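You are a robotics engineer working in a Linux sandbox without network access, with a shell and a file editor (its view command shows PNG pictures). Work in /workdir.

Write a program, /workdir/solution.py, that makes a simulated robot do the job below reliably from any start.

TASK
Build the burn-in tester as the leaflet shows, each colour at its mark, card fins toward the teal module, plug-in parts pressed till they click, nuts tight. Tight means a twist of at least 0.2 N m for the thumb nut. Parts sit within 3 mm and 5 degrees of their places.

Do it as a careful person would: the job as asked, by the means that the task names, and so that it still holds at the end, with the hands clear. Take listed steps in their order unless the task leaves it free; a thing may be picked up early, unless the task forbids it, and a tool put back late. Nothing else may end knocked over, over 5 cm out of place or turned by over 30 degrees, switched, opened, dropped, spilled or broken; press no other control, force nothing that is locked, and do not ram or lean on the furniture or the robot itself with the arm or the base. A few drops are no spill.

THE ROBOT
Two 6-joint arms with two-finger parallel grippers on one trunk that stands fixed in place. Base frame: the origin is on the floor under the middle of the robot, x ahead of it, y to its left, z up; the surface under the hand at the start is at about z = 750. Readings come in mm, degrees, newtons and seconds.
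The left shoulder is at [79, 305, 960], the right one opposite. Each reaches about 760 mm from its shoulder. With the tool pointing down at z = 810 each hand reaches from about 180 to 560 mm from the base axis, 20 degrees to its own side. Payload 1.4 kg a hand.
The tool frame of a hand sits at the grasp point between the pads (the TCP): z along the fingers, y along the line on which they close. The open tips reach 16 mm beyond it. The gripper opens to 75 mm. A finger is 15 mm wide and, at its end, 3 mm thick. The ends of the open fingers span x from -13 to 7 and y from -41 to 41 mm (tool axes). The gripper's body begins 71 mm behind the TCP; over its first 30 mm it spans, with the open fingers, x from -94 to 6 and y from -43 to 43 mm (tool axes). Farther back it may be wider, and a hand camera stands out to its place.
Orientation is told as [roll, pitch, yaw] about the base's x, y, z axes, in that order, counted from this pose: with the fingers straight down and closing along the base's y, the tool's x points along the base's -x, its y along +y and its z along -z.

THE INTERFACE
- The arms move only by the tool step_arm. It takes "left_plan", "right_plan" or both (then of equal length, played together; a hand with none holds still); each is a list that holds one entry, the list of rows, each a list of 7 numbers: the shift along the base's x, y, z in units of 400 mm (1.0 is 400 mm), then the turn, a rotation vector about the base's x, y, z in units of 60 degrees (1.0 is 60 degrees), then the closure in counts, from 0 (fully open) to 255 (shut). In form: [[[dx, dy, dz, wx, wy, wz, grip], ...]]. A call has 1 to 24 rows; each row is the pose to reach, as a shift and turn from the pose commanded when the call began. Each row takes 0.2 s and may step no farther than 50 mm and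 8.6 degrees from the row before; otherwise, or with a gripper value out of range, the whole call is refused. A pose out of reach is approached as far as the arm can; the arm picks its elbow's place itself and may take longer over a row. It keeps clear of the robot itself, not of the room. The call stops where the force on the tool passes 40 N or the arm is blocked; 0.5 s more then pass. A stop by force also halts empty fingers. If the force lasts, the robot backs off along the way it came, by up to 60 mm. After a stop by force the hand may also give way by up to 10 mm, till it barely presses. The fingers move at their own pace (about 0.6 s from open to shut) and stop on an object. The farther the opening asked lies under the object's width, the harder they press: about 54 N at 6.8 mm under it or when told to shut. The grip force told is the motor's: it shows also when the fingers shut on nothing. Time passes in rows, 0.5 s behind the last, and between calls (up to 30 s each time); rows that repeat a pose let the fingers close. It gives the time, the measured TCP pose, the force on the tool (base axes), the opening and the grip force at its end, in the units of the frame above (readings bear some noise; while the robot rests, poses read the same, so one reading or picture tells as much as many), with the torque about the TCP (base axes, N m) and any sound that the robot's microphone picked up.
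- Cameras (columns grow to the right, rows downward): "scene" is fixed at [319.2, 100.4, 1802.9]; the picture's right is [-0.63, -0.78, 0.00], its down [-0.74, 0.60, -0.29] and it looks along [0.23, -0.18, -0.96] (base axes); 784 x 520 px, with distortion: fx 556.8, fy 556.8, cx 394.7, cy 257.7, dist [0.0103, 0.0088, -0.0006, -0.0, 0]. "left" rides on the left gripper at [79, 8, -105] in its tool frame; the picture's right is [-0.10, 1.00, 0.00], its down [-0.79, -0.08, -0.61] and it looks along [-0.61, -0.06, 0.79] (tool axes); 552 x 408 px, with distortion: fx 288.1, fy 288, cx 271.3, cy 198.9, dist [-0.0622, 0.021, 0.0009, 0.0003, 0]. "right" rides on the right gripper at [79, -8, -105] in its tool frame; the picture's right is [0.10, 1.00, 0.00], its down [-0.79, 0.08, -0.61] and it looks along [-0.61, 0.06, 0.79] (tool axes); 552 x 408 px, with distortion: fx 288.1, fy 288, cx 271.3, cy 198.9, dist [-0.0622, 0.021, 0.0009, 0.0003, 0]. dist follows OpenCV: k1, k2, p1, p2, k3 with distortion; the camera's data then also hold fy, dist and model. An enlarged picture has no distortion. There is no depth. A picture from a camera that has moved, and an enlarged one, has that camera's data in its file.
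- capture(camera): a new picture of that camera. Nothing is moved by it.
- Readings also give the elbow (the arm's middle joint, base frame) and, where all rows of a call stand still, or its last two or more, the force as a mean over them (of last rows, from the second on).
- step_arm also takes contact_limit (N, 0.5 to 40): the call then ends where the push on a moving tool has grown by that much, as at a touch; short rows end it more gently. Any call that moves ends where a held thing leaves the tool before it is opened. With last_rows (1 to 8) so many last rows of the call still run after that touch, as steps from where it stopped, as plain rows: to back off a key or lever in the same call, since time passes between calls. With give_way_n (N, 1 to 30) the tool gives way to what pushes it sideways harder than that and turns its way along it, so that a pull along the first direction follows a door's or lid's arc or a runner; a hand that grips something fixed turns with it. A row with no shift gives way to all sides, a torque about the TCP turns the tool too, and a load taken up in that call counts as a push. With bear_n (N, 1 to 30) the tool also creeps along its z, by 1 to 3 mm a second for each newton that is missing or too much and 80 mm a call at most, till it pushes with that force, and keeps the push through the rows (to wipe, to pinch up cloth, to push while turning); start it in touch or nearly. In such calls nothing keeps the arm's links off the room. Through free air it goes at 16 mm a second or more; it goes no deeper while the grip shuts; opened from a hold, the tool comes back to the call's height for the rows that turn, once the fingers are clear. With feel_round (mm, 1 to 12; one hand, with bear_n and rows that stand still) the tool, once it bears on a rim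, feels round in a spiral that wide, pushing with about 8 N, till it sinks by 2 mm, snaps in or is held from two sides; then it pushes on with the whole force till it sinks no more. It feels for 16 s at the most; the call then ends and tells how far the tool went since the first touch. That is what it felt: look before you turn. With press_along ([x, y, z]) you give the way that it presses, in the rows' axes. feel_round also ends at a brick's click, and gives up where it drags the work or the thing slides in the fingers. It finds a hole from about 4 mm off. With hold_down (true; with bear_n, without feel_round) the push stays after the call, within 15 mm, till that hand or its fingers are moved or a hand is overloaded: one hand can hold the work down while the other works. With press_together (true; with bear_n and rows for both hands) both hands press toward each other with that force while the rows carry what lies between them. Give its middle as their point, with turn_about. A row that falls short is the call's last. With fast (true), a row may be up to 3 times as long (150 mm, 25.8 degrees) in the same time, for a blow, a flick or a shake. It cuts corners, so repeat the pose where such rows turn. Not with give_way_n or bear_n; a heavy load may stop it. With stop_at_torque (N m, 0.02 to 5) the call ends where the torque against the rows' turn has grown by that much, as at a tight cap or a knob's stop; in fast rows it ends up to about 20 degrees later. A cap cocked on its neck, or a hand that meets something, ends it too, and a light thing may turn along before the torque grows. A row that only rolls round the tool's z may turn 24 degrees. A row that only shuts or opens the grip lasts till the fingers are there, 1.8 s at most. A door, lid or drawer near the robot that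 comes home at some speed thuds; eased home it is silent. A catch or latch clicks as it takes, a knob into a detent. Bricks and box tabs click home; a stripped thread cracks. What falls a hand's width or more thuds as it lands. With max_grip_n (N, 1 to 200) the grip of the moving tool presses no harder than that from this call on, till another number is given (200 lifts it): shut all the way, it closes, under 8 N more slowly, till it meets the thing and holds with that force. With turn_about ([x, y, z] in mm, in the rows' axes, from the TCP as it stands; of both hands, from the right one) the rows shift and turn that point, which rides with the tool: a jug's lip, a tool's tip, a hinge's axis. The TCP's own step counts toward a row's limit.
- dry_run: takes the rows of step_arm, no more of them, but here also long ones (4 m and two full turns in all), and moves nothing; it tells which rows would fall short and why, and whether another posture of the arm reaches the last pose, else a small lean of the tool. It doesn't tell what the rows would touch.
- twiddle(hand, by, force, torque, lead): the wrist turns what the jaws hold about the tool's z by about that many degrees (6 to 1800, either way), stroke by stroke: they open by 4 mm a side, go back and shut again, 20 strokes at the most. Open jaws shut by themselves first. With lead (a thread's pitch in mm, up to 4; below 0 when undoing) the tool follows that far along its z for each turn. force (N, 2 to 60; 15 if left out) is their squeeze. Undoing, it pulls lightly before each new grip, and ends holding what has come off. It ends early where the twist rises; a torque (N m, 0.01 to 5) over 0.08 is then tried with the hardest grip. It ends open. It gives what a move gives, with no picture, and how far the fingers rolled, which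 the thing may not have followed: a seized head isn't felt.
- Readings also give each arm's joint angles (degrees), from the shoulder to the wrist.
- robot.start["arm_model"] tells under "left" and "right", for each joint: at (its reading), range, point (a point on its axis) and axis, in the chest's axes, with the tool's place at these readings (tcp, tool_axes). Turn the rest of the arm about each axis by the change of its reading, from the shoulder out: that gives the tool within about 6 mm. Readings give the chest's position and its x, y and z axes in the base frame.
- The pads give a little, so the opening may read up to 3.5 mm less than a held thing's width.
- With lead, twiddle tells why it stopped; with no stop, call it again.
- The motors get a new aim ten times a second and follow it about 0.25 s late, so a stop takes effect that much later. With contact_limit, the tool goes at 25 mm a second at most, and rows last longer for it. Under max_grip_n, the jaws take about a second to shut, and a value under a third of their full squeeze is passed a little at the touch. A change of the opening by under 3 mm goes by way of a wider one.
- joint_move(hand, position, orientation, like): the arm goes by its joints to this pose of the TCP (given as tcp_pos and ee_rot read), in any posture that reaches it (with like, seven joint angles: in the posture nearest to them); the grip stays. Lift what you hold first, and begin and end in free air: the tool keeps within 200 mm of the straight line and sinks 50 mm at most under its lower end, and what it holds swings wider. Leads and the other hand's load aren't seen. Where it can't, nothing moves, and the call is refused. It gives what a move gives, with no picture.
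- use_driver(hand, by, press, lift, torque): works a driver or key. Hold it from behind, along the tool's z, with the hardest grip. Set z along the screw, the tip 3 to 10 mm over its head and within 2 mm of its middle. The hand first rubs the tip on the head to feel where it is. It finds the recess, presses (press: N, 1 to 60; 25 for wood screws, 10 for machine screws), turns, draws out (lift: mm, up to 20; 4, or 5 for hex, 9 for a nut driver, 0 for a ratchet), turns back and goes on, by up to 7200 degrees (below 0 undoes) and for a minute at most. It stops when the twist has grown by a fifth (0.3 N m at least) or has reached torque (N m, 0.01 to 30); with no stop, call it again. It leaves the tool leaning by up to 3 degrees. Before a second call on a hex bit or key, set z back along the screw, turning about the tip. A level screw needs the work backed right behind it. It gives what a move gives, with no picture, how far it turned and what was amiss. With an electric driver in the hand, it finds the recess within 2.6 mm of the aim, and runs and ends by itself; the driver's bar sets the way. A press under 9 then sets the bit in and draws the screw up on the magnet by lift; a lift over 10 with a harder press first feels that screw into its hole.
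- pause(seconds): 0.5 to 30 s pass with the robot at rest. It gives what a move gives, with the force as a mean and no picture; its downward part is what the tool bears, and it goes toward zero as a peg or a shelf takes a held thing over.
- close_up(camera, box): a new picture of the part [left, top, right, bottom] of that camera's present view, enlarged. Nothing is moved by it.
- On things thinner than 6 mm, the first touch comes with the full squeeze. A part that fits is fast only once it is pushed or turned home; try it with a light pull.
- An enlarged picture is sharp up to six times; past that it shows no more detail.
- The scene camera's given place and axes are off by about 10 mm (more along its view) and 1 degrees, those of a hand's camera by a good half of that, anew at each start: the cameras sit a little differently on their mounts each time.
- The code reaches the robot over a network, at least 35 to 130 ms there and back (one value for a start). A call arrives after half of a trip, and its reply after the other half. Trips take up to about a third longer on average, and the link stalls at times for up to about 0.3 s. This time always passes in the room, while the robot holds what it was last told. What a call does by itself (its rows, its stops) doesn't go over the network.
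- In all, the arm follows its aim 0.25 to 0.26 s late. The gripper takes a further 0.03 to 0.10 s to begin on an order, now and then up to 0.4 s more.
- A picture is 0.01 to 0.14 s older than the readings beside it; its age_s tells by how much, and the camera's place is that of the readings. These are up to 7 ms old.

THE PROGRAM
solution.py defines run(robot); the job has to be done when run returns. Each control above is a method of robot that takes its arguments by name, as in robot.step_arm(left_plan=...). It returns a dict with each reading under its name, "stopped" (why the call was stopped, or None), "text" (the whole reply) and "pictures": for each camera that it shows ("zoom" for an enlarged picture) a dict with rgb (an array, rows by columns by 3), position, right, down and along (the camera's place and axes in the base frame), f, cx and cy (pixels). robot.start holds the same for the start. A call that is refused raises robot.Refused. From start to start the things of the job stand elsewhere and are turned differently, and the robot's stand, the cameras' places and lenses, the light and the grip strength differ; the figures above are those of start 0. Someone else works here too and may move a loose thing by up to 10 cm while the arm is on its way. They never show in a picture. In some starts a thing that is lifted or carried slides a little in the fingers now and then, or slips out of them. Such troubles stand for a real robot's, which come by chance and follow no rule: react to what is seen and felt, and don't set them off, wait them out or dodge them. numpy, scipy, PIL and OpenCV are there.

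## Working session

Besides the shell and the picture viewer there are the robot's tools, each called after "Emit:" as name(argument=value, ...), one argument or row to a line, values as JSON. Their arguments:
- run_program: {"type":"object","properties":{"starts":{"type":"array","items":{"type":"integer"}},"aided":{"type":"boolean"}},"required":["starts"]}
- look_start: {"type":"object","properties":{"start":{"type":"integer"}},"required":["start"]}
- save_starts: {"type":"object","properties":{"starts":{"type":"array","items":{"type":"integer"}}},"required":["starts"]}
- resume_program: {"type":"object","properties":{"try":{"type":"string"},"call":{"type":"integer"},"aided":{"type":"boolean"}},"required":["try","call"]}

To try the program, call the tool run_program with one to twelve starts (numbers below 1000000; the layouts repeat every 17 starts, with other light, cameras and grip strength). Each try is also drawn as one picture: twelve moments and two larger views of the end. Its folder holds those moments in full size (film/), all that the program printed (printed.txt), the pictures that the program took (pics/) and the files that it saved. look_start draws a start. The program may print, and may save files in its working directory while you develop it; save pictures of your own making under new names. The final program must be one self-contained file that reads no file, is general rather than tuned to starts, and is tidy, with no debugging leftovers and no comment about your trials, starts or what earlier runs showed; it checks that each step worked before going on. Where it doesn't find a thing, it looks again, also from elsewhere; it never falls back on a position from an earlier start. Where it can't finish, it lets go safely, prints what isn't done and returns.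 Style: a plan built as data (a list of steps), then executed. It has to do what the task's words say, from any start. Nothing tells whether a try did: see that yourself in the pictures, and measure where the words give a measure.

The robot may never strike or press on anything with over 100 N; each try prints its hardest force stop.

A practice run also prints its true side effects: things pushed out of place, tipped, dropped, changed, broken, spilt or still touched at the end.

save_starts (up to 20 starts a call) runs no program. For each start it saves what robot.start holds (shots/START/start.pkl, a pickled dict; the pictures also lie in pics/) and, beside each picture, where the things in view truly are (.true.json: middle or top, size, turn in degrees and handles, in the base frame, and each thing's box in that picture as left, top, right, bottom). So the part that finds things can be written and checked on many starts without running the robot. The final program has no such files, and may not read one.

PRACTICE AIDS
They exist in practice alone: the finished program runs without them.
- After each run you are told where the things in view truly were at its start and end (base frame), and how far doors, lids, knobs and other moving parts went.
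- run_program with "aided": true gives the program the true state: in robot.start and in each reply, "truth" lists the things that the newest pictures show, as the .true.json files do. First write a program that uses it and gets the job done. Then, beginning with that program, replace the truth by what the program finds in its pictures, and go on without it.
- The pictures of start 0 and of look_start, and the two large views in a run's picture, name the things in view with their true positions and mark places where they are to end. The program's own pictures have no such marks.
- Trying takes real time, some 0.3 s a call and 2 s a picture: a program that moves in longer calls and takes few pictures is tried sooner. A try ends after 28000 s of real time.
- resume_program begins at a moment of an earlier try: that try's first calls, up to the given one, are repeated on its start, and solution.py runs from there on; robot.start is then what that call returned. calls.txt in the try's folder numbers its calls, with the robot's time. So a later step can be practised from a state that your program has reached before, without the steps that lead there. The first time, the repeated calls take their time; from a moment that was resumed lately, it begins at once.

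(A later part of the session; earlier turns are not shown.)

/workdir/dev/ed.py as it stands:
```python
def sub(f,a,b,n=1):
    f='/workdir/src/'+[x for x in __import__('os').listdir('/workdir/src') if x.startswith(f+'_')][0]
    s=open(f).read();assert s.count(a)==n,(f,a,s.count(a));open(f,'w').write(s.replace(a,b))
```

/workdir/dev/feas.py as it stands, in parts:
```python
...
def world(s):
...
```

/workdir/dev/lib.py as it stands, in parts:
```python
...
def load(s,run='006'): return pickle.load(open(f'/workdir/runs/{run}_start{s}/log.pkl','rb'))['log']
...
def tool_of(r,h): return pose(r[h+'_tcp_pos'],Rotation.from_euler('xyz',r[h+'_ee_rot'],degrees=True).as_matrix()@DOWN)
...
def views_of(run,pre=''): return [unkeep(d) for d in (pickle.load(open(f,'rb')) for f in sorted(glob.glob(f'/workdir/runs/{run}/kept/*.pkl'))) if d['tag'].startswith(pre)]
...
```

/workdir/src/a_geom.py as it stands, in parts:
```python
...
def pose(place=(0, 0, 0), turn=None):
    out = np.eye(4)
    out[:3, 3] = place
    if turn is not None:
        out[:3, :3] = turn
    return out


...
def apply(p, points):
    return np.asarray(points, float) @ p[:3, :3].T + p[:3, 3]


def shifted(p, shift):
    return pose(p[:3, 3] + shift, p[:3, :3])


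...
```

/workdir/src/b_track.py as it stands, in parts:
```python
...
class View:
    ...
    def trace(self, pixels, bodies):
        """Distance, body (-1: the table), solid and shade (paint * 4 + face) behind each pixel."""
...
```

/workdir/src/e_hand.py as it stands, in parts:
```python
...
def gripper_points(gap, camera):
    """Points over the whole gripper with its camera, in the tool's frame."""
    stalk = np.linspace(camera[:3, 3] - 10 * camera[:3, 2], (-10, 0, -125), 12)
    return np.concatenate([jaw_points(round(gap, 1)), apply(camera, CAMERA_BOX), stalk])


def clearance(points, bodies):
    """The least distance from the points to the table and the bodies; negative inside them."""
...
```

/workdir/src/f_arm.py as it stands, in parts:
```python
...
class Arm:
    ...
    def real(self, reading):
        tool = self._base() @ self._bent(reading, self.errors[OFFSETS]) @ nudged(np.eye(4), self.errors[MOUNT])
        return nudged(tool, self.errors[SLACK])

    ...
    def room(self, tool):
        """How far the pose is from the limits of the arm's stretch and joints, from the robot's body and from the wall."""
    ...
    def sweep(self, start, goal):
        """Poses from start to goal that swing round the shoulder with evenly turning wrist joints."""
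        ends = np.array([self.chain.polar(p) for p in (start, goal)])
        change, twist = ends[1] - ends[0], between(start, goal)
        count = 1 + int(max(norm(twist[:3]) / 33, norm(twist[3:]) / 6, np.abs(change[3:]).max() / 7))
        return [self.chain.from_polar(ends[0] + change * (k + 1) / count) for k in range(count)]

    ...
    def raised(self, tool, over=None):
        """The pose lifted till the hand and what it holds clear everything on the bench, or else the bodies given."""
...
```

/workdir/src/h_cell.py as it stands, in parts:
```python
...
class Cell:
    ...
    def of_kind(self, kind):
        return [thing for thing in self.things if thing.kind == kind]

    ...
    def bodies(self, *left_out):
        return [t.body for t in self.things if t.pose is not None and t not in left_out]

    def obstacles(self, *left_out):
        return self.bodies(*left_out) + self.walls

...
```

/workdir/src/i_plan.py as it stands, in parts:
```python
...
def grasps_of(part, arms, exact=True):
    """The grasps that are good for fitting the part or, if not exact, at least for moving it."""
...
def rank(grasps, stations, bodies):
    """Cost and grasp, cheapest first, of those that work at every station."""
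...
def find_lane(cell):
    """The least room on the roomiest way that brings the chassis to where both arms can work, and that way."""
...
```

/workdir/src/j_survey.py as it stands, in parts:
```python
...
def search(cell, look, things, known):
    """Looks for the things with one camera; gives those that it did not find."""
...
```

```bash
cd /workdir; cat src/f_arm.py src/e_hand.py
```

```text
# ---------------------------------------------------------------- one arm

BASE, OFFSETS, MOUNT, SLACK = slice(0, 6), slice(6, 12), slice(12, 18), slice(18, 24)
SAFE_HEIGHT = TABLE + 122
STAND = (190.0, 880.0)  # a hand and its camera have to be farther ahead or higher than this
SILL = (245.0, 105.0)  # nearer than this, a hand has to keep so far from the wall, where a window sill stands out
STRIDE = 38.0
FRICTION = np.array([0.17, 0.35, 0.27, 0.25, 0.28, 0.22])  # degrees by which a moving joint trails its command
BIAS = np.array([4, 4, 4, 1, 1, 1])  # the most by which the hand is taken to sag from its command
STIFFNESS = np.array([1400, 1400, 1400, 180, 180, 180])  # N mm per degree
ERROR_SPREAD = np.r_[3, 3, 4, 0.2, 0.2, 0.2, 1, 2, 3, 4, 4, 4, 2, 2, 2, 0.8, 0.8, 0.8, 0.8, 0.8, 0.8, 0.15, 0.15, 0.15]


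class Trouble(Exception):
    """A step did not work out."""


class Arm:
    """One arm and its camera. Its pose is that of the real fingers: the reading plus the estimated errors."""

    def __init__(self, robot, side):
        self.robot, self.side = robot, side
        self.chain = Chain(robot.start['arm_model'][side], np.array([0, 0, 960.0]))
        self.errors = np.zeros(len(ERROR_SPREAD))
        self.travelled, self.clicks, self.barred = 0.0, 0, []
        self.adrift = False  # after a call was cut short, the commanded pose is only roughly known
        self.reading = None
        self.take(robot.start)
        self.command, self.aimed, (self.lead, self.bias), self.wall = self.reading, self.reading, np.zeros((2, 6)), -np.inf
        self.opening, self.held, self.grasp, self.gripped, self.in_hand = self.gap, None, None, None, None
        self.lens = View(robot.start['pictures'][side])
        self.given_camera = inv(self.reading) @ self.lens.pose
        self.camera = self.given_camera

    def take(self, reply):
        turn = Rotation.from_euler('xyz', reply[self.side + '_ee_rot'], degrees=True).as_matrix()
        before, self.reading = self.reading, pose(reply[self.side + '_tcp_pos'], turn @ DOWN)
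        if before is not None:
            self.travelled += norm(between(before, self.reading) * (1, 1, 1, 3, 3, 3))
        self.gap = reply[self.side + '_finger_gap']
        self.force = np.array(reply[self.side + '_contact_force'])
        self.torque = np.array(reply[self.side + '_torque'])
        self.text = reply.get('text', '')
        self.stopped = reply.get('stopped')
        self.clicks += 'snap' in self.text

    def _base(self):
        return nudged(pose((*self.chain.base, 960)), self.errors[BASE]) @ pose((*-self.chain.base, -960))

    def _bent(self, tool, offsets):
        angles = self.chain.inverse(tool)[0]
        return self.chain.forward(angles + offsets)[0] @ inv(self.chain.forward(angles)[0]) @ tool

    def real(self, reading):
        tool = self._base() @ self._bent(reading, self.errors[OFFSETS]) @ nudged(np.eye(4), self.errors[MOUNT])
        return nudged(tool, self.errors[SLACK])

    def nominal(self, tool):
        """The pose that a faultless arm would have at the joint angles of this real pose."""
        return inv(self._base()) @ nudged(tool, -self.errors[SLACK]) @ inv(nudged(np.eye(4), self.errors[MOUNT]))

    def reading_for(self, tool):
        return self._bent(self.nominal(tool), -self.errors[OFFSETS])

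    @property
    def pose(self):
        return self.real(self.reading)

    def room(self, tool):
        """How far the pose is from the limits of the arm's stretch and joints, from the robot's body and from the wall."""
        angles, room = self.chain.inverse(self.nominal(tool))
        if room < 0:
            return room
        angles = angles - self.errors[OFFSETS]
        reading, joints, _ = self.chain.forward(angles)
        bulk = apply(reading, (*HAND_BOUNDS[:2], self.given_camera[:3, 3]))
        body = min(2 * (bulk[:, [0, 2]] - STAND).max(1).min(), np.linalg.norm(bulk - joints[1], axis=1).min() - 80)
        hand = apply(tool, HAND_BOUNDS)[:, :2] - (0, self.wall)
        aside = min(joints[2:, 1].min() - 50 - self.wall, hand[:, 1].min(), (hand - SILL).max(1).min())
        return min(room, self.chain.margin(angles), body, aside)

    def outlines(self):
        """Convex pieces that hold the hand and the arm's links."""
        joints = self.chain.forward(self.chain.inverse(self.reading)[0])[1]
        return [apply(self.pose, gripper_points(self.gap, self.camera)),
                *((joints[link, None] + 48 * CUBE).reshape(-1, 3) for link in ([1, 2], [2, 3], [3, 5]))]

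    def sensitivity(self, point):
        """How the hand's pose, taken about a point, changes with each of the errors."""
        tool, angles = self.pose, self.chain.inverse(self.reading)[0] + self.errors[OFFSETS]
        return np.hstack([lever(pose((*self.chain.base, 960)), point), self.chain.jacobian(angles, point),
                          lever(tool, point), lever(pose(tool[:3, 3]), point)])

    def commands(self, path, stride, turn=7.0, bearing=(0, 0, 0)):
        """Poses to command that lead through the path in spite of the joints' friction, bearing with a force."""
        self.aimed, before, commands = self.reading, self.chain.inverse(self.reading)[0], []
        for goal in map(self.reading_for, path):
            twist = between(self.aimed, goal)
            count = max(1, int(np.ceil(max(norm(twist[:3]) / stride, norm(twist[3:]) / turn))))
            for row in steps(self.aimed, goal, count):
                angles = self.chain.inverse(row)[0]
                self.lead, before = np.clip(self.lead + 2 * (angles - before), -FRICTION, FRICTION), angles
                commands.append(self.strained(row, bearing))
            self.aimed = goal
        return commands

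    def strained(self, reading, force):
        """The command under which the soft joints, held at the reading, bear on the pads with the force."""
        levers = self.chain.jacobian(self.chain.inverse(reading)[0], apply(reading, PAD))[:3]
        return nudged(self._bent(reading, self.lead + np.degrees(levers.T @ force) / STIFFNESS), self.bias)

    def learn_bias(self):
        """Takes the miss of a move through free air into later commands; a large one is put down to the commanded pose."""
        miss = between(self.reading, self.aimed)
        bias = self.bias + 0.6 * miss
        if self.adrift or (np.abs(bias) > BIAS).any():
            log('  resync', self.side, miss, self.bias)
            self.bias, self.adrift = np.zeros(6), False
            self.command = self.strained(self.reading, np.zeros(3))
        else:
            log('  miss', self.side, miss, self.bias)
            self.bias = bias

    def encode(self, commands):
        closure = float(np.clip(255 * (1 - self.opening / OPEN), 0, 255))
        return [[[*map(float, between(self.command, c) / (400, 400, 400, 60, 60, 60)), closure] for c in commands]]

    def move(self, *path, stride=STRIDE, free=True, force=None, **options):
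        """Follows the path in straight lines and ends bearing with the force; false if cut short."""
        if force is None:
            return move_together({self: path}, stride, free, **options)
        commands = self.commands(path, stride)
        return play({self: commands + steps(commands[-1], self.strained(self.reading_for(path[-1]), force), 2)}, **options)

    def push(self, force, goal=None):
        reading = self.reading if goal is None else self.reading_for(goal)
        rows = steps(self.command, self.strained(reading, force), 3)
        done = play({self: rows})
        if not done and not self.stopped:
            self.command = rows[1]
        return done

    def twist(self, torque):
        """Adds so much torque about the upright, in N m, to what the hand bears with."""
        axes = self.chain.jacobian(self.chain.inverse(self.command)[0])[5]
        return play({self: steps(self.command, self._bent(self.command, 1000 * torque * axes / STIFFNESS), 2)})

    def roll(self, path, opening, turn, bearing=(0, 0, 0), **options):
        """Opens or shuts the fingers, then follows a path that mainly turns, by so many degrees a row."""
        self.opening = opening
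        return play({self: [self.command, *self.commands(path, STRIDE, turn + 2, bearing)]}, fast=turn > 7, **options)

    def relax(self):
        """Takes the strain off the hand where it is."""
        self.lead = np.zeros(6)
        self.push(np.zeros(3))

    def grip(self, opening, **options):
        self.opening = opening
        return play({self: [self.command]}, **options)

    def grips(self, width):
        return -3.5 < self.gap - width < 1.5

    def check_held(self):
        if self.held and not self.grips(self.grasp.width):
            part, self.held = self.held, None
            part.leave(self.pose @ self.in_hand, lost=True)
            raise Trouble(f'the {part.name} slipped out of the fingers')

    def sweep(self, start, goal):
        """Poses from start to goal that swing round the shoulder with evenly turning wrist joints."""
        ends = np.array([self.chain.polar(p) for p in (start, goal)])
        change, twist = ends[1] - ends[0], between(start, goal)
        count = 1 + int(max(norm(twist[:3]) / 33, norm(twist[3:]) / 6, np.abs(change[3:]).max() / 7))
        return [self.chain.from_polar(ends[0] + change * (k + 1) / count) for k in range(count)]

    def inward(self, place):
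        """The level direction from a place toward the shoulder."""
        return np.r_[self.chain.base - place[:2, 3], 0] / norm(self.chain.base - place[:2, 3])

    def eased(self, tool, room=12):
        """The pose tipped, or else drawn in or out, as little as it takes to lie well within reach."""
        inward = self.inward(tool)
        for draw in sorted(range(195, -121, -15), key=abs):
            for tip in sorted(range(-30, 31, 2), key=abs):
                eased = nudged(tool, np.r_[draw * inward, tip * np.cross(Z, inward)])
                if self.room(eased) >= room:
                    return eased
        return tool

    def raised(self, tool, over=None):
        """The pose lifted till the hand and what it holds clear everything on the bench, or else the bodies given."""
        points = gripper_points(max(self.opening, self.gap), self.camera)
        if self.held:
            points = np.r_[points, apply(self.in_hand, self.held.shape.points[::5])]
        eased = tool
        for _ in range(3):
            placed = apply(eased, points)
            lift = ((SAFE_HEIGHT if over is None else skyline(placed, over)) - placed[:, 2]).max()
            tool = shifted(tool, Z * max(0.0, lift))
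            eased = self.eased(tool)
        return eased

    def travel(self, goal, over=None):
        """Up, across and down to the goal; no higher than it takes if the bodies to pass over are given."""
        for last_try in (False, True):
            start, end = self.raised(self.pose, over), self.raised(goal, over)
            across = [self.raised(tool if over is None else shifted(tool, -Z * 100), over) for tool in self.sweep(start, end)]
            if self.move(start, *across[:-1], end, goal):
                break
            if self.stopped or last_try:
                self.barred.append(goal)
                raise Trouble(f'the {self.side} arm was stopped on its way')
        if norm(between(self.pose, goal)[:3]) > 6:
            self.move(goal)

    def settle(self, goal, way, within=0.8, tries=3):
        """Arrives at the goal in short steps along the way, and again from there if it misses."""
        for _ in range(tries):
            self.move(shifted(goal, -way), shifted(goal, -way / 2), stride=10)
            self.move(goal)
            if norm(between(self.pose, goal)[:3] * (1, 1, 0.4)) < within:
                break

    def look(self, points=None, zoom=3.0):
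        """A picture from the hand camera, enlarged round the points, with the gripper blanked out."""
        if points is None:
            picture = self.robot.capture(camera=self.side)['pictures'][self.side]
        else:
            self.lens.pose = self.pose @ self.camera
            picture = enlarge(self.robot, self.side, self.lens, points, zoom)
        view = View(picture)
        self.reading = view.pose @ inv(self.given_camera)
        view.pose, view.gap = self.camera, self.gap
        view.blank(gripper_outlines(self.gap))
        view.pose = self.pose @ self.camera
        return view

    def find_fingers(self):
        """Measures where the camera sits by the fingers' outline at two openings; true if it matched."""
        views, self.camera = [], self.given_camera
        for opening in (40.0, OPEN):
            self.grip(opening)
            view = self.look(apply(self.pose, [(6, y, z) for y in (-62, 62) for z in (-25, 30)]))
            view.pose, view.blind = self.given_camera, view.blind * 0
            views.insert(0, view)
        fits = [fit_shape(views[::turn], Fingers, np.eye(4), scatter((10, 10, 10, 0.4, 0.3, 0.4)), (), 60, (12, 8, 5, 3, 2),
                          pose(depth * self.given_camera[:3, 2])) for turn in (1, -1) for depth in (0, -10, 10, -20, 20)]
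        best = max(fits, key=lambda fit: fit.share)
        self.camera = inv(best.pose) @ self.given_camera
        log(self.side, 'fingers', best.share, between(np.eye(4), best.pose))
        return best.share > 0.7


def play(commands, **options):
    """Sends each arm's commands, all arms together; false if a call was cut short."""
    rows = {arm: [] for arm in commands}
    for arm, poses in commands.items():
        for last, goal in zip([arm.command, *poses], poses):
            twist = between(last, goal)
            count = 1 + int(max(norm(twist[:3]) / 48, norm(twist[3:]) / 8.3) / (3 if options.get('fast') else 1))
            rows[arm] += steps(last, goal, count)
    count = max(map(len, rows.values()))
    for first in range(0, count, 24):
        parts = {arm: (r + r[-1:] * (count - len(r)))[first:first + 24] for arm, r in rows.items()}
        reply = next(iter(rows)).robot.step_arm(**{arm.side + '_plan': arm.encode(p) for arm, p in parts.items()}, **options)
        short = bool(reply['stopped']) or 'out of reach' in reply['text']
        for arm, part in parts.items():
            arm.take(reply)
            arm.command = part[-1]
            if short:
                arm.command, arm.bias, arm.adrift = arm.reading, np.zeros(6), True
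            arm.check_held()
        if short:
            return False
    return True


def move_together(paths, stride=STRIDE, free=True, **options):
    """Leads each arm through its path; free says that nothing is touched on the way."""
    arrived = play({arm: arm.commands(path, stride) for arm, path in paths.items()}, **options)
    for arm in paths if arrived and free else ():
        arm.learn_bias()
    return arrived


def enlarge(robot, camera, whole, points, zoom):
    """A close-up of the camera's whole view that holds the points, enlarged by zoom at the most."""
    size, pixels = whole.size, whole.project(points)
    low, high = np.clip(pixels.min(0), 0, size), np.clip(pixels.max(0), 0, size)
    half = size * np.clip(((high - low) / size).max(), 1 / zoom, 1) / 2
    middle = np.clip((low + high) / 2, half, size - half)
    return robot.close_up(camera=camera, box=[int(v) for v in (*(middle - half), *(middle + half))])['pictures']['zoom']


# ---------------------------------------------------------------- the gripper

OPEN, TIP = 75.0, 16.0
PAD = np.array([0.0, 0.0, 8.0])
FINGER = np.array([(16, -4, 2.5), (3, -15.5, 5.2), (-8, -26, 7.3), (-27, -45, 15), (-45, -72, 22.7), (-52, -94, 26),
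                   (-66, -94, 30)])  # z, far x, thickness
CAMERA_BOX = np.mgrid[-13:13:4j, -13:13:4j, -24:2:4j].reshape(3, -1).T
HAND_BOUNDS = np.array([(-94, -55, -80), (-94, 55, -80), (100, 0, -110), (0, -45, TIP), (0, 45, TIP)])
FINGER_OUTLINE = (((6, 3.46, 13.5), (6, 7.08, -5.9), 24, 1), ((6, 8.08, -10.9), (6, 22.66, -45), 14, 1),
                  ((6, 0.7, 15.8), (6, 1.5, 15.8), 6, 1), ((-4.74, 0, 15), (-15.5, 0, 2.77), 14, -1),
                  ((-17.5, 0, 0.27), (-32.8, 0, -25), 10, -1))


def finger_sections(gap, side, heights):
    """Corners of one finger's cross-sections, in the tool's frame."""
    far, thick = (np.interp(heights, FINGER[::-1, 0], FINGER[::-1, k]) for k in (1, 2))
    return np.array([[(x, side * (gap / 2 + y), z) for x in (a, 6) for y in (0, t)] for z, a, t in zip(heights, far, thick)])


def gripper_outlines(gap):
    """Convex pieces of the gripper that the hand camera sees."""
    pieces = [np.array([(x, y, z) for x in (-94, 7) for y in (-gap / 2 - 36, gap / 2 + 36) for z in (-62, -100)])]
    for side in (1, -1):
        sections = finger_sections(gap, side, FINGER[:, 0])
        pieces += [sections[k:k + 2].reshape(-1, 3) for k in range(len(sections) - 1)]
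    return pieces


@lru_cache(maxsize=None)
def jaw_points(gap):
    """Points over the fingers, the body and the wrist, in the tool's frame."""
    points = []
    for side in (1, -1):
        for a, b, c, d in finger_sections(gap, side, np.r_[16:-10:-4, -12:-66:-5]):
            count = int((c[0] - a[0]) / 5) + 2
            points += [np.linspace(a, c, count), np.linspace(b, d, count), np.linspace(a, b, 5)[1:-1], [(c + d) / 2]]
    wide = max(43, gap / 2 + 30)
    points.append(np.mgrid[-94:6:15j, -wide:wide:15j, -64:-101:2j].reshape(3, -1).T)
    ring = 38 * np.array([(np.cos(a), np.sin(a), 0) for a in np.arange(16) * np.pi / 8])
    return np.concatenate(points + [ring + (-44, 0, z) for z in (-120, -150, -180, -210, -250)])


def gripper_points(gap, camera):
    """Points over the whole gripper with its camera, in the tool's frame."""
    stalk = np.linspace(camera[:3, 3] - 10 * camera[:3, 2], (-10, 0, -125), 12)
    return np.concatenate([jaw_points(round(gap, 1)), apply(camera, CAMERA_BOX), stalk])


def clearance(points, bodies):
    """The least distance from the points to the table and the bodies; negative inside them."""
    least = points[:, 2].min() - TABLE
    for shape, place in bodies:
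        local = apply(inv(place), points)
        near = local[np.all((local > shape.low - 25) & (local < shape.high + 25), axis=1)][:, None]
        if len(near):
            outside = np.maximum(shape.lo - near, near - shape.hi)
            least = min(least, (np.linalg.norm(np.maximum(outside, 0), axis=2) + np.minimum(outside.max(2), 0)).min())
    return float(least)


def skyline(points, bodies):
    """How high each of the points has to be to pass safely over the bodies near it."""
    heights = np.full(len(points), TABLE + 45)
    for shape, place in bodies:
        corners = apply(place, shape.corners)
        near = np.all((points > corners.min(0) - 40)[:, :2] & (points < corners.max(0) + 40)[:, :2], axis=1)
        heights[near] = np.maximum(heights[near], corners[:, 2].max() + 20)
    return heights


class FingerEdges(Edges):
    """The dark fingers' outline against what lies behind them."""

    def __init__(self, view, place):
        points, ways = [], []
        for side in (1, -1):
            for a, b, count, sense in FINGER_OUTLINE[:5 if view.gap > 60 else 3]:
                a, b = (np.add(p, (0, view.gap / 2, 0)) * (1, side, 1) for p in (a, b))
                points.append(np.linspace(a, b, count))
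                ways.append(np.tile((b - a) / norm(b - a) * side * sense, (count, 1)))
        points, ways = np.concatenate(points), np.concatenate(ways)
        keep = view.sees(view.project(apply(place, points)), 6)
        self.view, self.points, self.ways, self.count = view, points[keep], ways[keep], int(keep.sum())
        self.painted, self.step = np.ones(self.count, bool), np.full((self.count, 3), 100.0)
        self.outward, self.scale = np.zeros((2, self.count))

    def learn_colours(self, place):
        """The fingers are darker than nearly everything, so the nominal step stays."""


class Fingers:
    @staticmethod
    def edges(view, place, others):
        return FingerEdges(view, place)
```

```bash
cd /workdir; ls runs/045_start1040/film runs/045_start1040/pics | tr '\n' ' ' | cut -c1-1800; cat > /tmp/a.py <<'EOF'
from h import *
V=views_of('045_start1040')
print([(i,v.tag) for i,v in enumerate(V)][-14:])
EOF
dev/py /tmp/a.py
```

```text
runs/045_start1040/film: 00_0s.png 01_16s.png 02_31s.png 03_46s.png 04_53s.png 05_72s.png 06_85s.png 07_100s.png 08_111s.png 09_140s.png 10_157s.png 11_178s.png  runs/045_start1040/pics: 000_left.json 000_left.png 000_right.json 000_right.png 000_scene.json 000_scene.png 003_scene.json 003_scene.png 004_zoom.json 004_zoom.png 008_zoom.json 008_zoom.png 010_zoom.json 010_zoom.png 011_right.json 011_right.png 014_right.json 014_right.png 016_right.json 016_right.png 022_zoom.json 022_zoom.png 024_zoom.json 024_zoom.png 025_left.json 025_left.png 028_left.json 028_left.png 030_left.json 030_left.png 033_scene.json 033_scene.png 034_zoom.json 034_zoom.png 037_right.json 037_right.png 039_scene.json 039_scene.png 040_zoom.json 040_zoom.png 041_zoom.json 041_zoom.png 042_zoom.json 042_zoom.png 044_zoom.json 044_zoom.png 045_zoom.json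 045_zoom.png 046_zoom.json 046_zoom.png 047_zoom.json 047_zoom.png 048_zoom.json 048_zoom.png 050_zoom.json 050_zoom.png 051_zoom.json 051_zoom.png 052_zoom.json 052_zoom.png 057_left.json 057_left.png 058_right.json 058_right.png 068_left.json 068_left.png 069_right.json 069_right.png 074_scene.json 074_scene.png 075_zoom.json 075_zoom.png 076_zoom.json 076_zoom.png 077_zoom.json 077_zoom.png 079_zoom.json 079_zoom.png 080_zoom.json 080_zoom.png 081_zoom.json 081_zoom.png 082_zoom.json 082_zoom.png 083_zoom.json 083_zoom.png 085_zoom.json 085_zoom.png 086_zoom.json 086_zoom.png 087_zoom.json 087_zoom.png 090_zoom.json 090_zoom.png 106_zoom.json 106_zoom.png 115_zoom.json 115_zoom.png 118_zoom.json 118_zoom.png 
[(23, 'locate fuse strip'), (24, 'locate bar rest'), (25, 'locate grey module'), (26, 'locate grey module'), (27, 'locate grey module'), (28, 'locate teal module'), (29, 'locate relay'), (30, 'locate nut'), (31, 'locate relay'), (32, 'locate nut'), (33, 'inspect nut'), (34, 'inspect nut'), (35, 'held nut'), (36, 'held nut')]
```

```bash
cd /workdir; cat > /tmp/a.py <<'EOF'
from h import *
ims=[cv2.imread(f'/workdir/runs/045_start1040/film/{n}.png') for n in ('00_0s','07_100s','08_111s','09_140s')]
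print(ims[0].shape)
h,w=ims[0].shape[:2]
out=[cv2.resize(im[int(h*.42):int(h*.8),int(w*.5):int(w*.82)],None,fx=600/(w*.32),fy=600/(w*.32),interpolation=cv2.INTER_CUBIC) for im in ims]
cv2.imwrite('/workdir/pics/m.png',np.vstack([np.hstack(out[:2]),np.hstack(out[2:])]))
EOF
dev/py /tmp/a.py; grep -n "locate relay" runs/045_start1040/log.txt | cut -c1-150
```

```text
(400, 640, 3)
41: 190   locate relay 0.65 0.87 1.00 151 1.00 [684.8 -494.4 -0.1 0.2 -0.2 -7.8]
43: 194   locate relay 0.58 0.70 0.98 184 0.98 [535.5 -411.7 -0.4 0.2 0.4 26.8]
72: 328   locate relay 0.73 0.87 1.00 151 1.00 [684.9 -494.4 -0.2 0.2 -0.2 -7.8]
74: 335   locate relay 0.65 0.71 0.98 187 0.98 [535.4 -411.7 -0.3 0.2 0.4 26.8]
```

View /workdir/pics/m.png

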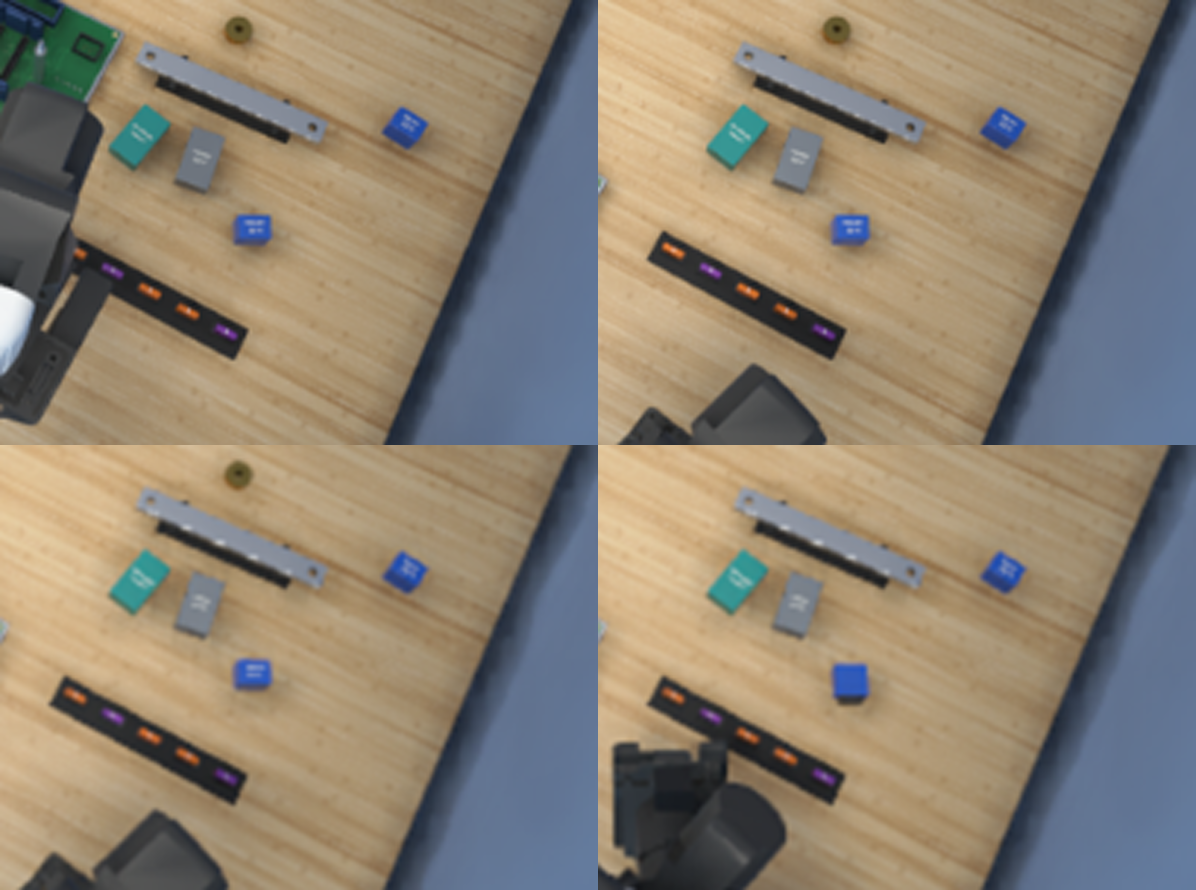

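```bash
cd /workdir; cat > /tmp/a.py <<'EOF'
from h import *
import re
c=pickle.load(open('/workdir/runs/045_start1040/ck_21.pkl','rb'))
arm=c.arms['right']
rel=min(c.of_kind('relay'),key=lambda p:p.pose[0,3])
print(rel.pose[:3,3],rel.shape.low,rel.shape.high, 'cam',arm.camera[:3,3], arm.errors[6:12])
for l in open('/workdir/runs/045_start1040/trace.txt'):
    n=int(l.split()[0])
    m=re.search(r'-> t\S+ (\[.*?\]) (\[.*?\])',l)
    if 72<=n<=82 and m:
        r=dict(right_tcp_pos=eval(m[1]),right_ee_rot=eval(m[2]))
        T=arm.real(tool_of(r,'right'))
        pts=gripper_points(38,arm.camera);P=apply(T,pts)
        top=apply(rel.pose,Z*rel.shape.high[2])
        print(n,T[:3,3],'relay top in tool',apply(inv(T),top),'clear %.1f'%clearance(P,[rel.body]),'cam',apply(T,arm.camera[:3,3]))
        if n==80: T80=T
        if n==81: T81=T
arm.opening=0;arm.gap=24
for t in arm.sweep(T80,T81):
    t=arm.raised(shifted(t,-Z*100),c.bodies(*c.of_kind('nut')))
    print(t[:3,3],apply(t,arm.camera[:3,3]),apply(inv(t),top),'%.1f'%clearance(apply(t,pts),[rel.body]))
EOF
dev/py /tmp/a.py
```

```text
[ 535.44 -411.72  750.  ] [-10.35 -13.95   0.  ] [10.35 13.95 33.  ] cam [ 77.03  -3.97 -98.44] [-0.88  0.37 -0.31  2.73 -1.77  0.58]
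72 [ 662.3  -347.44  802.03] relay top in tool [109.08   7.69 -92.89] clear 14.3 cam [ 556.31 -413.28  810.49]
74 [ 680.25 -338.75  786.73] relay top in tool [ 112.      5.04 -117.21] clear 1.9 cam [ 572.63 -401.75  796.18]
75 [ 686.63 -336.22  779.54] relay top in tool [ 110.47    5.69 -127.8 ] clear 8.1 cam [ 578.9  -399.15  788.18]
76 [ 702.2  -328.13  770.48] relay top in tool [ 114.82    5.4  -147.45] clear 5.3 cam [ 594.24 -390.73  778.59]
77 [ 695.88 -328.5   766.43] relay top in tool [ 109.18    4.13 -144.92] clear 1.2 cam [ 588.46 -391.89  775.57]
78 [ 699.87 -328.58  767.58] relay top in tool [ 111.7     5.26 -147.24] clear 2.4 cam [ 592.12 -391.49  776.12]
79 [ 700.35 -328.1   767.9 ] relay top in tool [ 112.91    5.01 -147.11] clear 2.6 cam [ 592.61 -390.96  776.88]
80 [ 699.09 -327.85  792.21] relay top in tool [ 131.21    3.98 -129.1 ] clear 24.2 cam [ 591.41 -390.69  802.07]
81 [ 371.64 -312.61  788.97] relay top in tool [ -58.06 -168.09   71.16] clear 23.6 cam [ 265.95 -378.79  798.42]
82 [ 372.43 -315.37  766.03] relay top in tool [ -75.36 -164.52   58.28] clear 0.8 cam [ 266.14 -380.76  774.14]
[ 666.35 -326.24  810.37] [ 558.88 -389.43  820.29] [125.58 -12.64 -96.25] 25.8
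[ 633.61 -324.64  810.65] [ 526.35 -388.18  820.6 ] [106.83 -29.28 -75.59] 25.5
[ 600.87 -323.07  810.86] [ 493.82 -386.95  820.82] [ 88.08 -46.08 -55.08] 36.2
[ 568.12 -321.51  810.85] [ 461.28 -385.74  820.81] [ 69.25 -63.06 -34.78] 45.4
[ 535.38 -319.98  810.85] [ 428.73 -384.54  820.77] [ 50.48 -80.2  -14.56] 45.5
[ 502.63 -318.46  810.84] [ 396.19 -383.36  820.71] [ 31.8  -97.49   5.6 ] 45.5
[ 469.89 -316.97  810.33] [ 363.63 -382.2   820.13] [  12.84 -114.95   25.38] 45.0
[ 437.14 -315.5   810.32] [ 331.08 -381.05  820.02] [  -5.65 -132.55   45.45] 45.0
[ 404.39 -314.05  810.31] [ 298.51 -379.91  819.89] [ -24.04 -150.3    65.5 ] 45.0
[ 371.64 -312.61  810.29] [ 265.95 -378.79  819.74] [ -42.31 -168.2    85.54] 45.0
```

```bash
cd /workdir; cat dev/feas.py; cat dev/ed.py; cat dev/build.py; cat dev/devbuild.py
```

```text
from lib import *
LAY=pickle.load(open('/workdir/dev/layouts.pkl','rb'))
def world(s):
    st=pickle.load(open(f'/workdir/shots/{s}/start.pkl','rb'))
    class R: start=st
    c=Cell(R);L=LAY[s];c.chassis.pose=L['chassis'];c.scene.pose=L['camera']
    name={'retaining bar':'bar','fan cartridge':'fan','plug-in relay':'relay','power module':'grey module','network module':'teal module'}
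    for t in L['things']:
        n=name.get(t['name']) or t['name'].split()[0]+' '+t['name'].split()[-1]
        q=[p for p in c.things if p.name==n and p.pose is None]
        if q: q[0].pose=flat(*t['centre'][:2],t['yaw']+90,t['foot_top_z'][0])
    for p,n in zip(c.of_kind('nut'),L['nuts']): p.pose=flat(*n[:2])
    K=lambda k:[p for p in c.of_kind(k) if p.pose is not None]
    def mid(ps): return flat(*np.mean([p.pose[:2,3] for p in ps],0),yaw_of(ps[0].pose))
    H=c.things[1:5];P=[mid(K('card')),mid(K('fan')),mid([p for p in K('fuse') if p.paint=='purple'])@pose((0,18,0)),mid(K('bar'))]
    for p in c.of_kind('card'): p.slot=pose((0,64-32*('green','orange','red','white','yellow').index(p.paint),4))
    for p,k in zip(c.of_kind('fuse'),(1,0,2,4,3)): p.slot=pose((0,72-36*k,4))
    for h,p in zip(H,P): c.put(h,p)
    c.arms['right'].wall=-535 if s==0 else -585;c.front=260 if s==0 else 213;c.walls=[(Shape([box('grey',(0,1000),(-300,0),(0,500))],100),flat(0,-535 if s==0 else -585))]
    return c
def simulate(s):
    c=world(s);out=[];t=time.time();room,way=find_lane(c);out.append('lane %d -> y%d'%(room,way[-1][1,3]));c.put(c.chassis,way[-1]);A=list(c.arms.values())
    f=lambda g:'%s%d/%d%s'%(g.arm.side[0],g.width,g.tilt,'c%d'%g.cant if g.cant else '')
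    for kind,seats in SEATS.items():
      for i in reversed(range(len(seats))):
        seat=pose(seats[i]);parts=[p for p in c.of_kind(kind) if p.holder is not c.chassis and(kind not in c.marks or p.paint==c.marks[kind][i])];arms=turning_arms(c,seat) if kind=='nut' else A;o=kind[:2]+':'
        for _ in range(4):
            goal=Station(c.chassis.pose@seat,parts[0].entry+25,7,21*(kind not in('bar','nut')))
            cost,g,p=min(((*best_grasp(grasps_of(p,arms),[Station(p.pose),goal],c.obstacles(p)),p) for p in parts),key=itemgetter(0))
            if g: o+=f(g)+"$%d"%cost;break
            parts.sort(key=lambda part:min(norm(part.pose[:2,3]-arm.chain.base) for arm in A));p=parts[0]
            sc=0;g,place=plan_staging(c,p,arms,goal)
            if g: o+="["+f(g)+"@%d,%d $%d]"%(*place[:2,3],sc);p.pose=place;p.holder=None;continue
            g=plan_dragging(c,p)
            if not g: o+='FAIL';break
            o+='{'+f(g)+'}';d=np.r_[g.arm.chain.base-p.pose[:2,3],0];p.pose=shifted(p.pose,55*d/norm(d))
        p.holder,p.slot=c.chassis,seat;c.put(c.chassis,c.chassis.pose)
        if kind not in('card','fuse') or '[' in o or 'F' in o or '{' in o: out.append(o)
    print(s,' '.join(out),'%.0fs'%(time.time()-t),flush=True)
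if __name__=='__main__':
    for s in map(int,sys.argv[1:]): simulate(s)
def sub(f,a,b,n=1):
    f='/workdir/src/'+[x for x in __import__('os').listdir('/workdir/src') if x.startswith(f+'_')][0]
    s=open(f).read();assert s.count(a)==n,(f,a,s.count(a));open(f,'w').write(s.replace(a,b))
"""concatenates src into one file without the development calls"""
import ast,glob,sys
src=''.join(open(f).read() for f in sorted(glob.glob('/workdir/src/*.py')))
drop=set()
for n in ast.walk(ast.parse(src)):
    if isinstance(n,ast.Expr) and isinstance(n.value,ast.Call) and getattr(n.value.func,'id','') in('log','keep','report'):
        drop|=set(range(n.lineno,n.end_lineno+1))
out=''.join(l for i,l in enumerate(src.splitlines(True),1) if i not in drop)
while '\n\n\n\n' in out: out=out.replace('\n\n\n\n','\n\n\n')
ast.parse(out);open(sys.argv[1] if len(sys.argv)>1 else '/workdir/solution.py','w').write(out);print(len(out.splitlines()),'lines')
"""self-contained build with logging; optional argument: file with another run()"""
import glob,sys,re
src=''.join(open(f).read() for f in sorted(glob.glob('/workdir/src/*.py')))
lib=open('/workdir/dev/lib.py').read();h=open('/workdir/dev/h.py').read()
out=src+'\nimport os,re,pickle,sys,types\n'+open('/workdir/dev/devlog.py').read()+lib[lib.index('KEPT=[]'):lib.index('def dump')]+"def quiet(): _LOG[0]=open('log.txt','w')\n"
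out+=h[h.index('class Proxy'):h.index('def checkpoint')]+'''
def checkpoint(c,name):
    m=sys.modules.setdefault('lib',types.ModuleType('lib'))
    for k,v in list(globals().items()):
        if isinstance(v,type) and v.__module__==__name__: v.__module__='lib';setattr(m,k,v)
    try: pickle.dump(c,open('ck_%s.pkl'%name,'wb'))
    except Exception as e: log('no checkpoint',e)
    log('CHECKPOINT',name,c.robot.n)
'''+h[h.index('def go('):h.index('class Dropper')]+'def run(robot): quiet();go(Cell(Proxy(robot)))\n'
open('/workdir/solution.py','w').write(out)
```

```bash
cd /workdir; cp -r src src_bak9; cat > /tmp/e.py <<'EOF'
from ed import sub
sub('i',"""    far = clearance(np.r_[apply(tool, points[~tips]), apply(tool @ pose(-Z * STANDOFF), points)], bodies)
""","""    camera = (apply(arm.camera, CAMERA_BOX) - Z * STANDOFF * np.array([0.25, 0.5, 0.75])[:, None, None]).reshape(-1, 3)
    far = clearance(apply(tool, np.r_[points[~tips], camera, points - Z * STANDOFF]), bodies)
""")
EOF
(dev/py feas.py 0 1 2 3 4 5 6 7 8 > /tmp/old1.txt 2>&1 & dev/py feas.py 9 10 11 12 13 14 15 16 > /tmp/old2.txt 2>&1; wait); dev/py /tmp/e.py;  (dev/py feas.py 0 1 2 3 4 5 6 7 8 > /tmp/new1.txt 2>&1 & dev/py feas.py 9 10 11 12 13 14 15 16 > /tmp/new2.txt 2>&1; wait); cat /tmp/new1.txt /tmp/new2.txt; echo; diff <(cat /tmp/old1.txt /tmp/old2.txt | sed 's/ [0-9]*s$//') <(cat /tmp/new1.txt /tmp/new2.txt| sed 's/ [0-9]*s$//') | grep '^<'
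```

```text
0 lane 18 -> y-74 mo:r30/24$8 mo:r30/24$6 re:r28/12$0 re:r28/18$3 fa:l60/40$15 fa:l60/21$9 ba:[r23/12c31@380,-340 $0]r22/0$10 nu:[r24/51@380,-310 $0]r24/0$6 nu:{r10/0c64}[r24/50@380,110 $0]l24/0$6 17s
1 lane 4 -> y-16 mo:r30/24$6 mo:r30/24$6 re:r28/12$0 re:r28/24$22 fa:l60/24$6 fa:l60/18$8 ba:[r23/12c-19@530,-160 $0]r22/12$10 nu:[r24/50@440,-310 $0]r24/0$6 nu:[r24/51@320,170 $0]l24/0$6 20s
2 lane 3 -> y-19 mo:r30/24$6 mo:r30/24$6 re:r28/12$0 re:r28/24$18 fa:l60/35$11 fa:l15/54$39 ba:[r23/12c-19@530,-160 $0]r22/12$10 nu:[r24/41@350,-310 $0]r24/0$6 nu:[r24/50@290,170 $0]l24/0$6 24s
3 lane 26 -> y-70 mo:r30/21$6 mo:r30/24$6 re:r28/12$0 re:[r28/50@380,110 $0]l28/12$0 fa:l60/40$28 fa:l60/44$51 ba:[r23/0c-21@380,-340 $0]r22/0$10 nu:[r24/45@380,-310 $0]r24/0$6 nu:{r10/0c-64}[r24/48@380,110 $0]l24/0$6 22s
4 lane 2 -> y-15 mo:r30/24$6 mo:r30/24$6 re:r28/12$0 re:r28/24$22 fa:l60/30$9 fa:l60/30$15 ba:[r23/12c-21@530,-160 $0]r22/12$10 nu:[r24/50@440,-310 $0]r24/0$6 nu:[r24/50@380,170 $0]l24/0$6 19s
5 lane 21 -> y-48 mo:r30/24$6 mo:r30/24$6 re:r28/12$0 re:r28/21$4 fa:l60/30$11 fa:l60/35$17 ba:[r23/12c-19@350,-370 $0]r22/0$10 nu:[r24/50@320,-310 $0]r24/0$6 nu:[r24/52@500,140 $0]l24/0$6 16s
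6 lane 33 -> y-42 mo:r30/24$6 mo:r30/24$6 re:r28/12$0 re:r28/21$6 fa:l60/40$14 fa:l60/48$41 ba:[r23/6c-21@320,-340 $0]r22/0$10 nu:[r24/45@320,-310 $0]r24/0$6 nu:[r24/50@320,140 $0]l24/0$6 13s
7 lane 14 -> y-33 mo:r30/24$6 mo:r30/24$6 re:r28/12$0 re:r28/24$11 fa:l60/30$9 fa:l60/35$18 ba:[r23/24c-16@560,-130 $0]r22/12$36 nu:[r24/44@440,-310 $0]r24/0$6 nu:[r24/52@320,170 $0]l24/0$6 18s
8 lane 25 -> y-74 mo:r30/21$6 mo:r30/24$6 re:r28/18$3 re:r28/21$25 fa:l60/40$15 fa:l60/35$17 ba:[r23/6c-16@380,-340 $0]r22/0$10 nu:[r24/39@380,-310 $0]r24/0$6 nu:[r24/50@380,110 $0]l24/0$6 15s
9 lane 28 -> y-69 mo:r30/21$6 mo:r30/24$6 re:r28/12$0 re:r28/21$5 fa:l60/40$15 fa:l60/40$20 ba:[r23/12c-21@380,-340 $0]r22/0$10 nu:[r24/46@350,-310 $0]r24/0$6 nu:[r24/46@380,110 $0]l24/0$6 15s
10 lane 28 -> y-101 mo:r30/21$6 mo:r30/24$6 re:r28/12$0 re:r28/21$4 fa:l60/51$92 fa:[r60/66@380,-310 $0]r60/12$3 ba:[r23/0c-21@380,-370 $0]r22/0$10 nu:[r24/44@380,-310 $0]r24/0$6 nu:[r24/44@380,-310 $0]r24/0$6 13s
11 lane -13 -> y-18 mo:r30/24$6 mo:r30/30$9 re:r28/12$1 re:r28/24$19 fa:l60/40$14 fa:l60/44$21 ba:[r23/0c-21@530,-160 $0]r22/12$10 nu:[r24/45@350,-310 $0]r24/0$6 nu:[r24/48@380,170 $0]l24/0$6 22s
12 lane 35 -> y-82 mo:r30/21$6 mo:r30/24$6 re:r28/12$0 re:r28/18$4 fa:l60/40$15 fa:l60/35$17 ba:[r23/0c-21@290,-340 $0]r22/0$10 nu:[r24/38@440,-280 $0]r24/0$6 nu:[r24/46@440,-280 $0]r24/0$6 14s
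13 lane 30 -> y-88 mo:r30/21$6 mo:r30/24$6 re:r28/12$0 re:r28/18$3 fa:l60/44$16 fa:l60/35$17 ba:[r23/0c-21@380,-370 $0]r22/0$10 nu:[r24/49@380,-310 $0]r24/0$6 nu:[r24/49@380,-310 $0]r24/0$6 11s
14 lane 36 -> y-70 mo:r30/21$6 mo:r30/24$6 re:r28/12$0 re:r28/12$54 fa:l60/40$15 fa:l60/44$21 ba:[r23/0c-21@350,-340 $0]r22/0$10 nu:[r24/49@380,-280 $0]r24/0$6 nu:[r24/49@350,110 $0]l24/0$6 14s
15 lane 25 -> y-85 mo:r30/21$6 mo:r30/24$11 re:r28/18$3 re:[r28/41@380,110 $0]l28/12$0 fa:l60/40$19 fa:l60/35$17 ba:[r23/0c-21@350,-340 $0]r22/0$10 nu:[r24/42@380,-310 $0]r24/0$6 nu:[r24/49@380,-310 $0]r24/0$6 16s
16 lane 24 -> y-69 mo:r30/21$6 mo:r30/24$6 re:r28/18$3 re:r28/24$17 fa:l60/35$14 fa:l60/48$28 ba:[r23/24c21@380,-340 $0]r22/0$10 nu:[r24/41@380,-310 $0]r24/0$6 nu:[r24/49@380,110 $0]l24/0$6 17s

< 10 lane 28 -> y-101 mo:r30/21$6 mo:r30/24$6 re:r28/12$0 re:r28/21$4 fa:l60/54$65 fa:[r60/66@380,-310 $0]r60/12$3 ba:[r23/0c-21@380,-370 $0]r22/0$10 nu:[r24/44@380,-310 $0]r24/0$6 nu:[r24/44@380,-310 $0]r24/0$6
```

```bash
cd /workdir; cat > /tmp/a.py <<'EOF'
from feas import *
for s in (10,3,6,2,14):
    c=world(s);room,way=find_lane(c);c.put(c.chassis,way[-1]);A=list(c.arms.values())
    kind='fan' if s!=14 else 'relay'
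    for p in c.of_kind(kind):
      for name,gs,st in (('exact',grasps_of(p,A),[Station(p.pose),Station(c.chassis.pose@pose(SEATS[kind][0]),41,7,21)]),('move',grasps_of(p,A,False),[Station(p.pose)])):
        for k,(cost,g) in zip(range(2),rank(gs,st,c.obstacles(p))):
            tool=p.pose@g.pose;pts=gripper_points(g.opening,g.arm.camera);far=pts[pts[:,2]<=-12]
            print(s,name,p.pose[:2,3].round(),g.arm.side,g.width,g.tilt,round(g.pose[2,3]),'cost %.0f room %.0f'%(cost,g.arm.room(tool)),[round(clearance(apply(tool,far-Z*b),c.obstacles(p)),1) for b in (0,14,28,41,55)])
EOF
dev/py /tmp/a.py
```

```text
10 exact [705.  82.] left 60 51 62 cost 93 room 10 [5.0, 3.2, 6.8, 14.6, 23.2]
10 move [705.  82.] left 60 52 62 cost 67 room 13 [5.1, 3.1, 3.8, 11.5, 20.1]
10 move [705.  82.] left 60 51 62 cost 88 room 10 [5.0, 3.2, 6.8, 14.6, 23.2]
10 move [706. -14.] right 60 66 53 cost 36 room 23 [8.3, 14.0, 19.7, 25.0, 20.9]
10 move [706. -14.] right 60 62 54 cost 44 room 13 [19.3, 25.9, 32.4, 35.4, 26.1]
3 exact [693. 201.] left 60 40 56 cost 29 room 17 [8.9, 19.6, 86.9, 96.9, 107.6]
3 exact [693. 201.] left 60 44 63 cost 37 room 33 [6.4, 16.5, 91.4, 100.7, 110.8]
3 move [693. 201.] left 60 40 56 cost 29 room 17 [8.9, 19.6, 86.9, 96.9, 107.6]
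3 move [693. 201.] left 60 41 56 cost 29 room 22 [6.5, 17.1, 86.3, 96.1, 106.7]
3 exact [684. 106.] left 60 44 63 cost 51 room 16 [6.4, 16.5, 91.4, 100.7, 110.8]
3 move [684. 106.] left 60 44 63 cost 51 room 16 [6.4, 16.5, 91.4, 100.7, 110.8]
3 move [684. 106.] left 60 45 63 cost 51 room 20 [4.1, 14.0, 23.9, 99.9, 109.8]
6 exact [676. 266.] left 60 40 56 cost 14 room 34 [22.0, 29.9, 86.9, 96.9, 107.6]
6 exact [676. 266.] left 60 44 56 cost 16 room 49 [20.6, 17.8, 24.2, 93.7, 103.8]
6 move [676. 266.] left 60 40 56 cost 14 room 34 [22.0, 29.9, 86.9, 96.9, 107.6]
6 move [676. 266.] left 60 41 56 cost 14 room 37 [22.0, 26.0, 86.3, 96.1, 106.7]
6 exact [703. 174.] left 60 48 55 cost 40 room 17 [22.0, 29.9, 75.4, 84.1, 93.5]
6 exact [703. 174.] left 60 51 62 cost 42 room 26 [24.0, 33.4, 74.1, 82.3, 91.1]
6 move [703. 174.] left 60 53 55 cost 21 room 33 [22.1, 30.1, 61.3, 69.1, 77.5]
6 move [703. 174.] left 60 52 55 cost 21 room 30 [22.1, 30.1, 64.4, 72.4, 81.0]
2 exact [625. 235.] left 60 35 57 cost 12 room 42 [21.9, 29.8, 89.9, 100.5, 112.0]
2 exact [625. 235.] left 60 30 57 cost 12 room 26 [21.9, 29.8, 92.6, 103.8, 116.0]
2 move [625. 235.] left 60 32 57 cost 10 room 32 [21.9, 29.8, 91.5, 102.6, 114.4]
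2 move [625. 235.] left 60 33 57 cost 10 room 36 [21.9, 29.8, 91.0, 101.9, 113.6]
2 exact [677. 154.] left 15 54 55 cost 39 room 26 [9.9, 21.2, 26.0, 26.0, 74.4]
2 exact [677. 154.] left 15 51 55 cost 46 room 18 [10.1, 21.1, 28.9, 29.1, 84.6]
2 move [677. 154.] left 60 58 54 cost 24 room 29 [22.3, 30.4, 42.2, 36.8, 35.6]
2 move [677. 154.] left 60 62 54 cost 25 room 39 [19.6, 26.2, 32.7, 30.0, 23.6]
14 exact [ 534. -411.] right 28 18 30 cost 3 room 78 [25.1, 52.5, 65.8, 78.2, 91.5]
14 exact [ 534. -411.] right 28 21 29 cost 4 room 90 [24.3, 51.6, 64.7, 76.8, 89.9]
14 move [ 534. -411.] right 28 12 30 cost 0 room 53 [26.8, 54.0, 67.7, 80.4, 94.1]
14 move [ 534. -411.] right 21 12 30 cost 0 room 48 [29.6, 54.0, 67.7, 80.4, 94.1]
14 exact [ 524. -511.] right 28 12 30 cost 56 room 10 [16.6, 15.9, 15.2, 14.6, 13.9]
14 move [ 524. -511.] right 21 34 29 cost 11 room 33 [20.2, 46.8, 58.4, 69.2, 80.8]
14 move [ 524. -511.] right 21 33 29 cost 11 room 31 [18.4, 47.2, 59.0, 69.9, 81.6]
```

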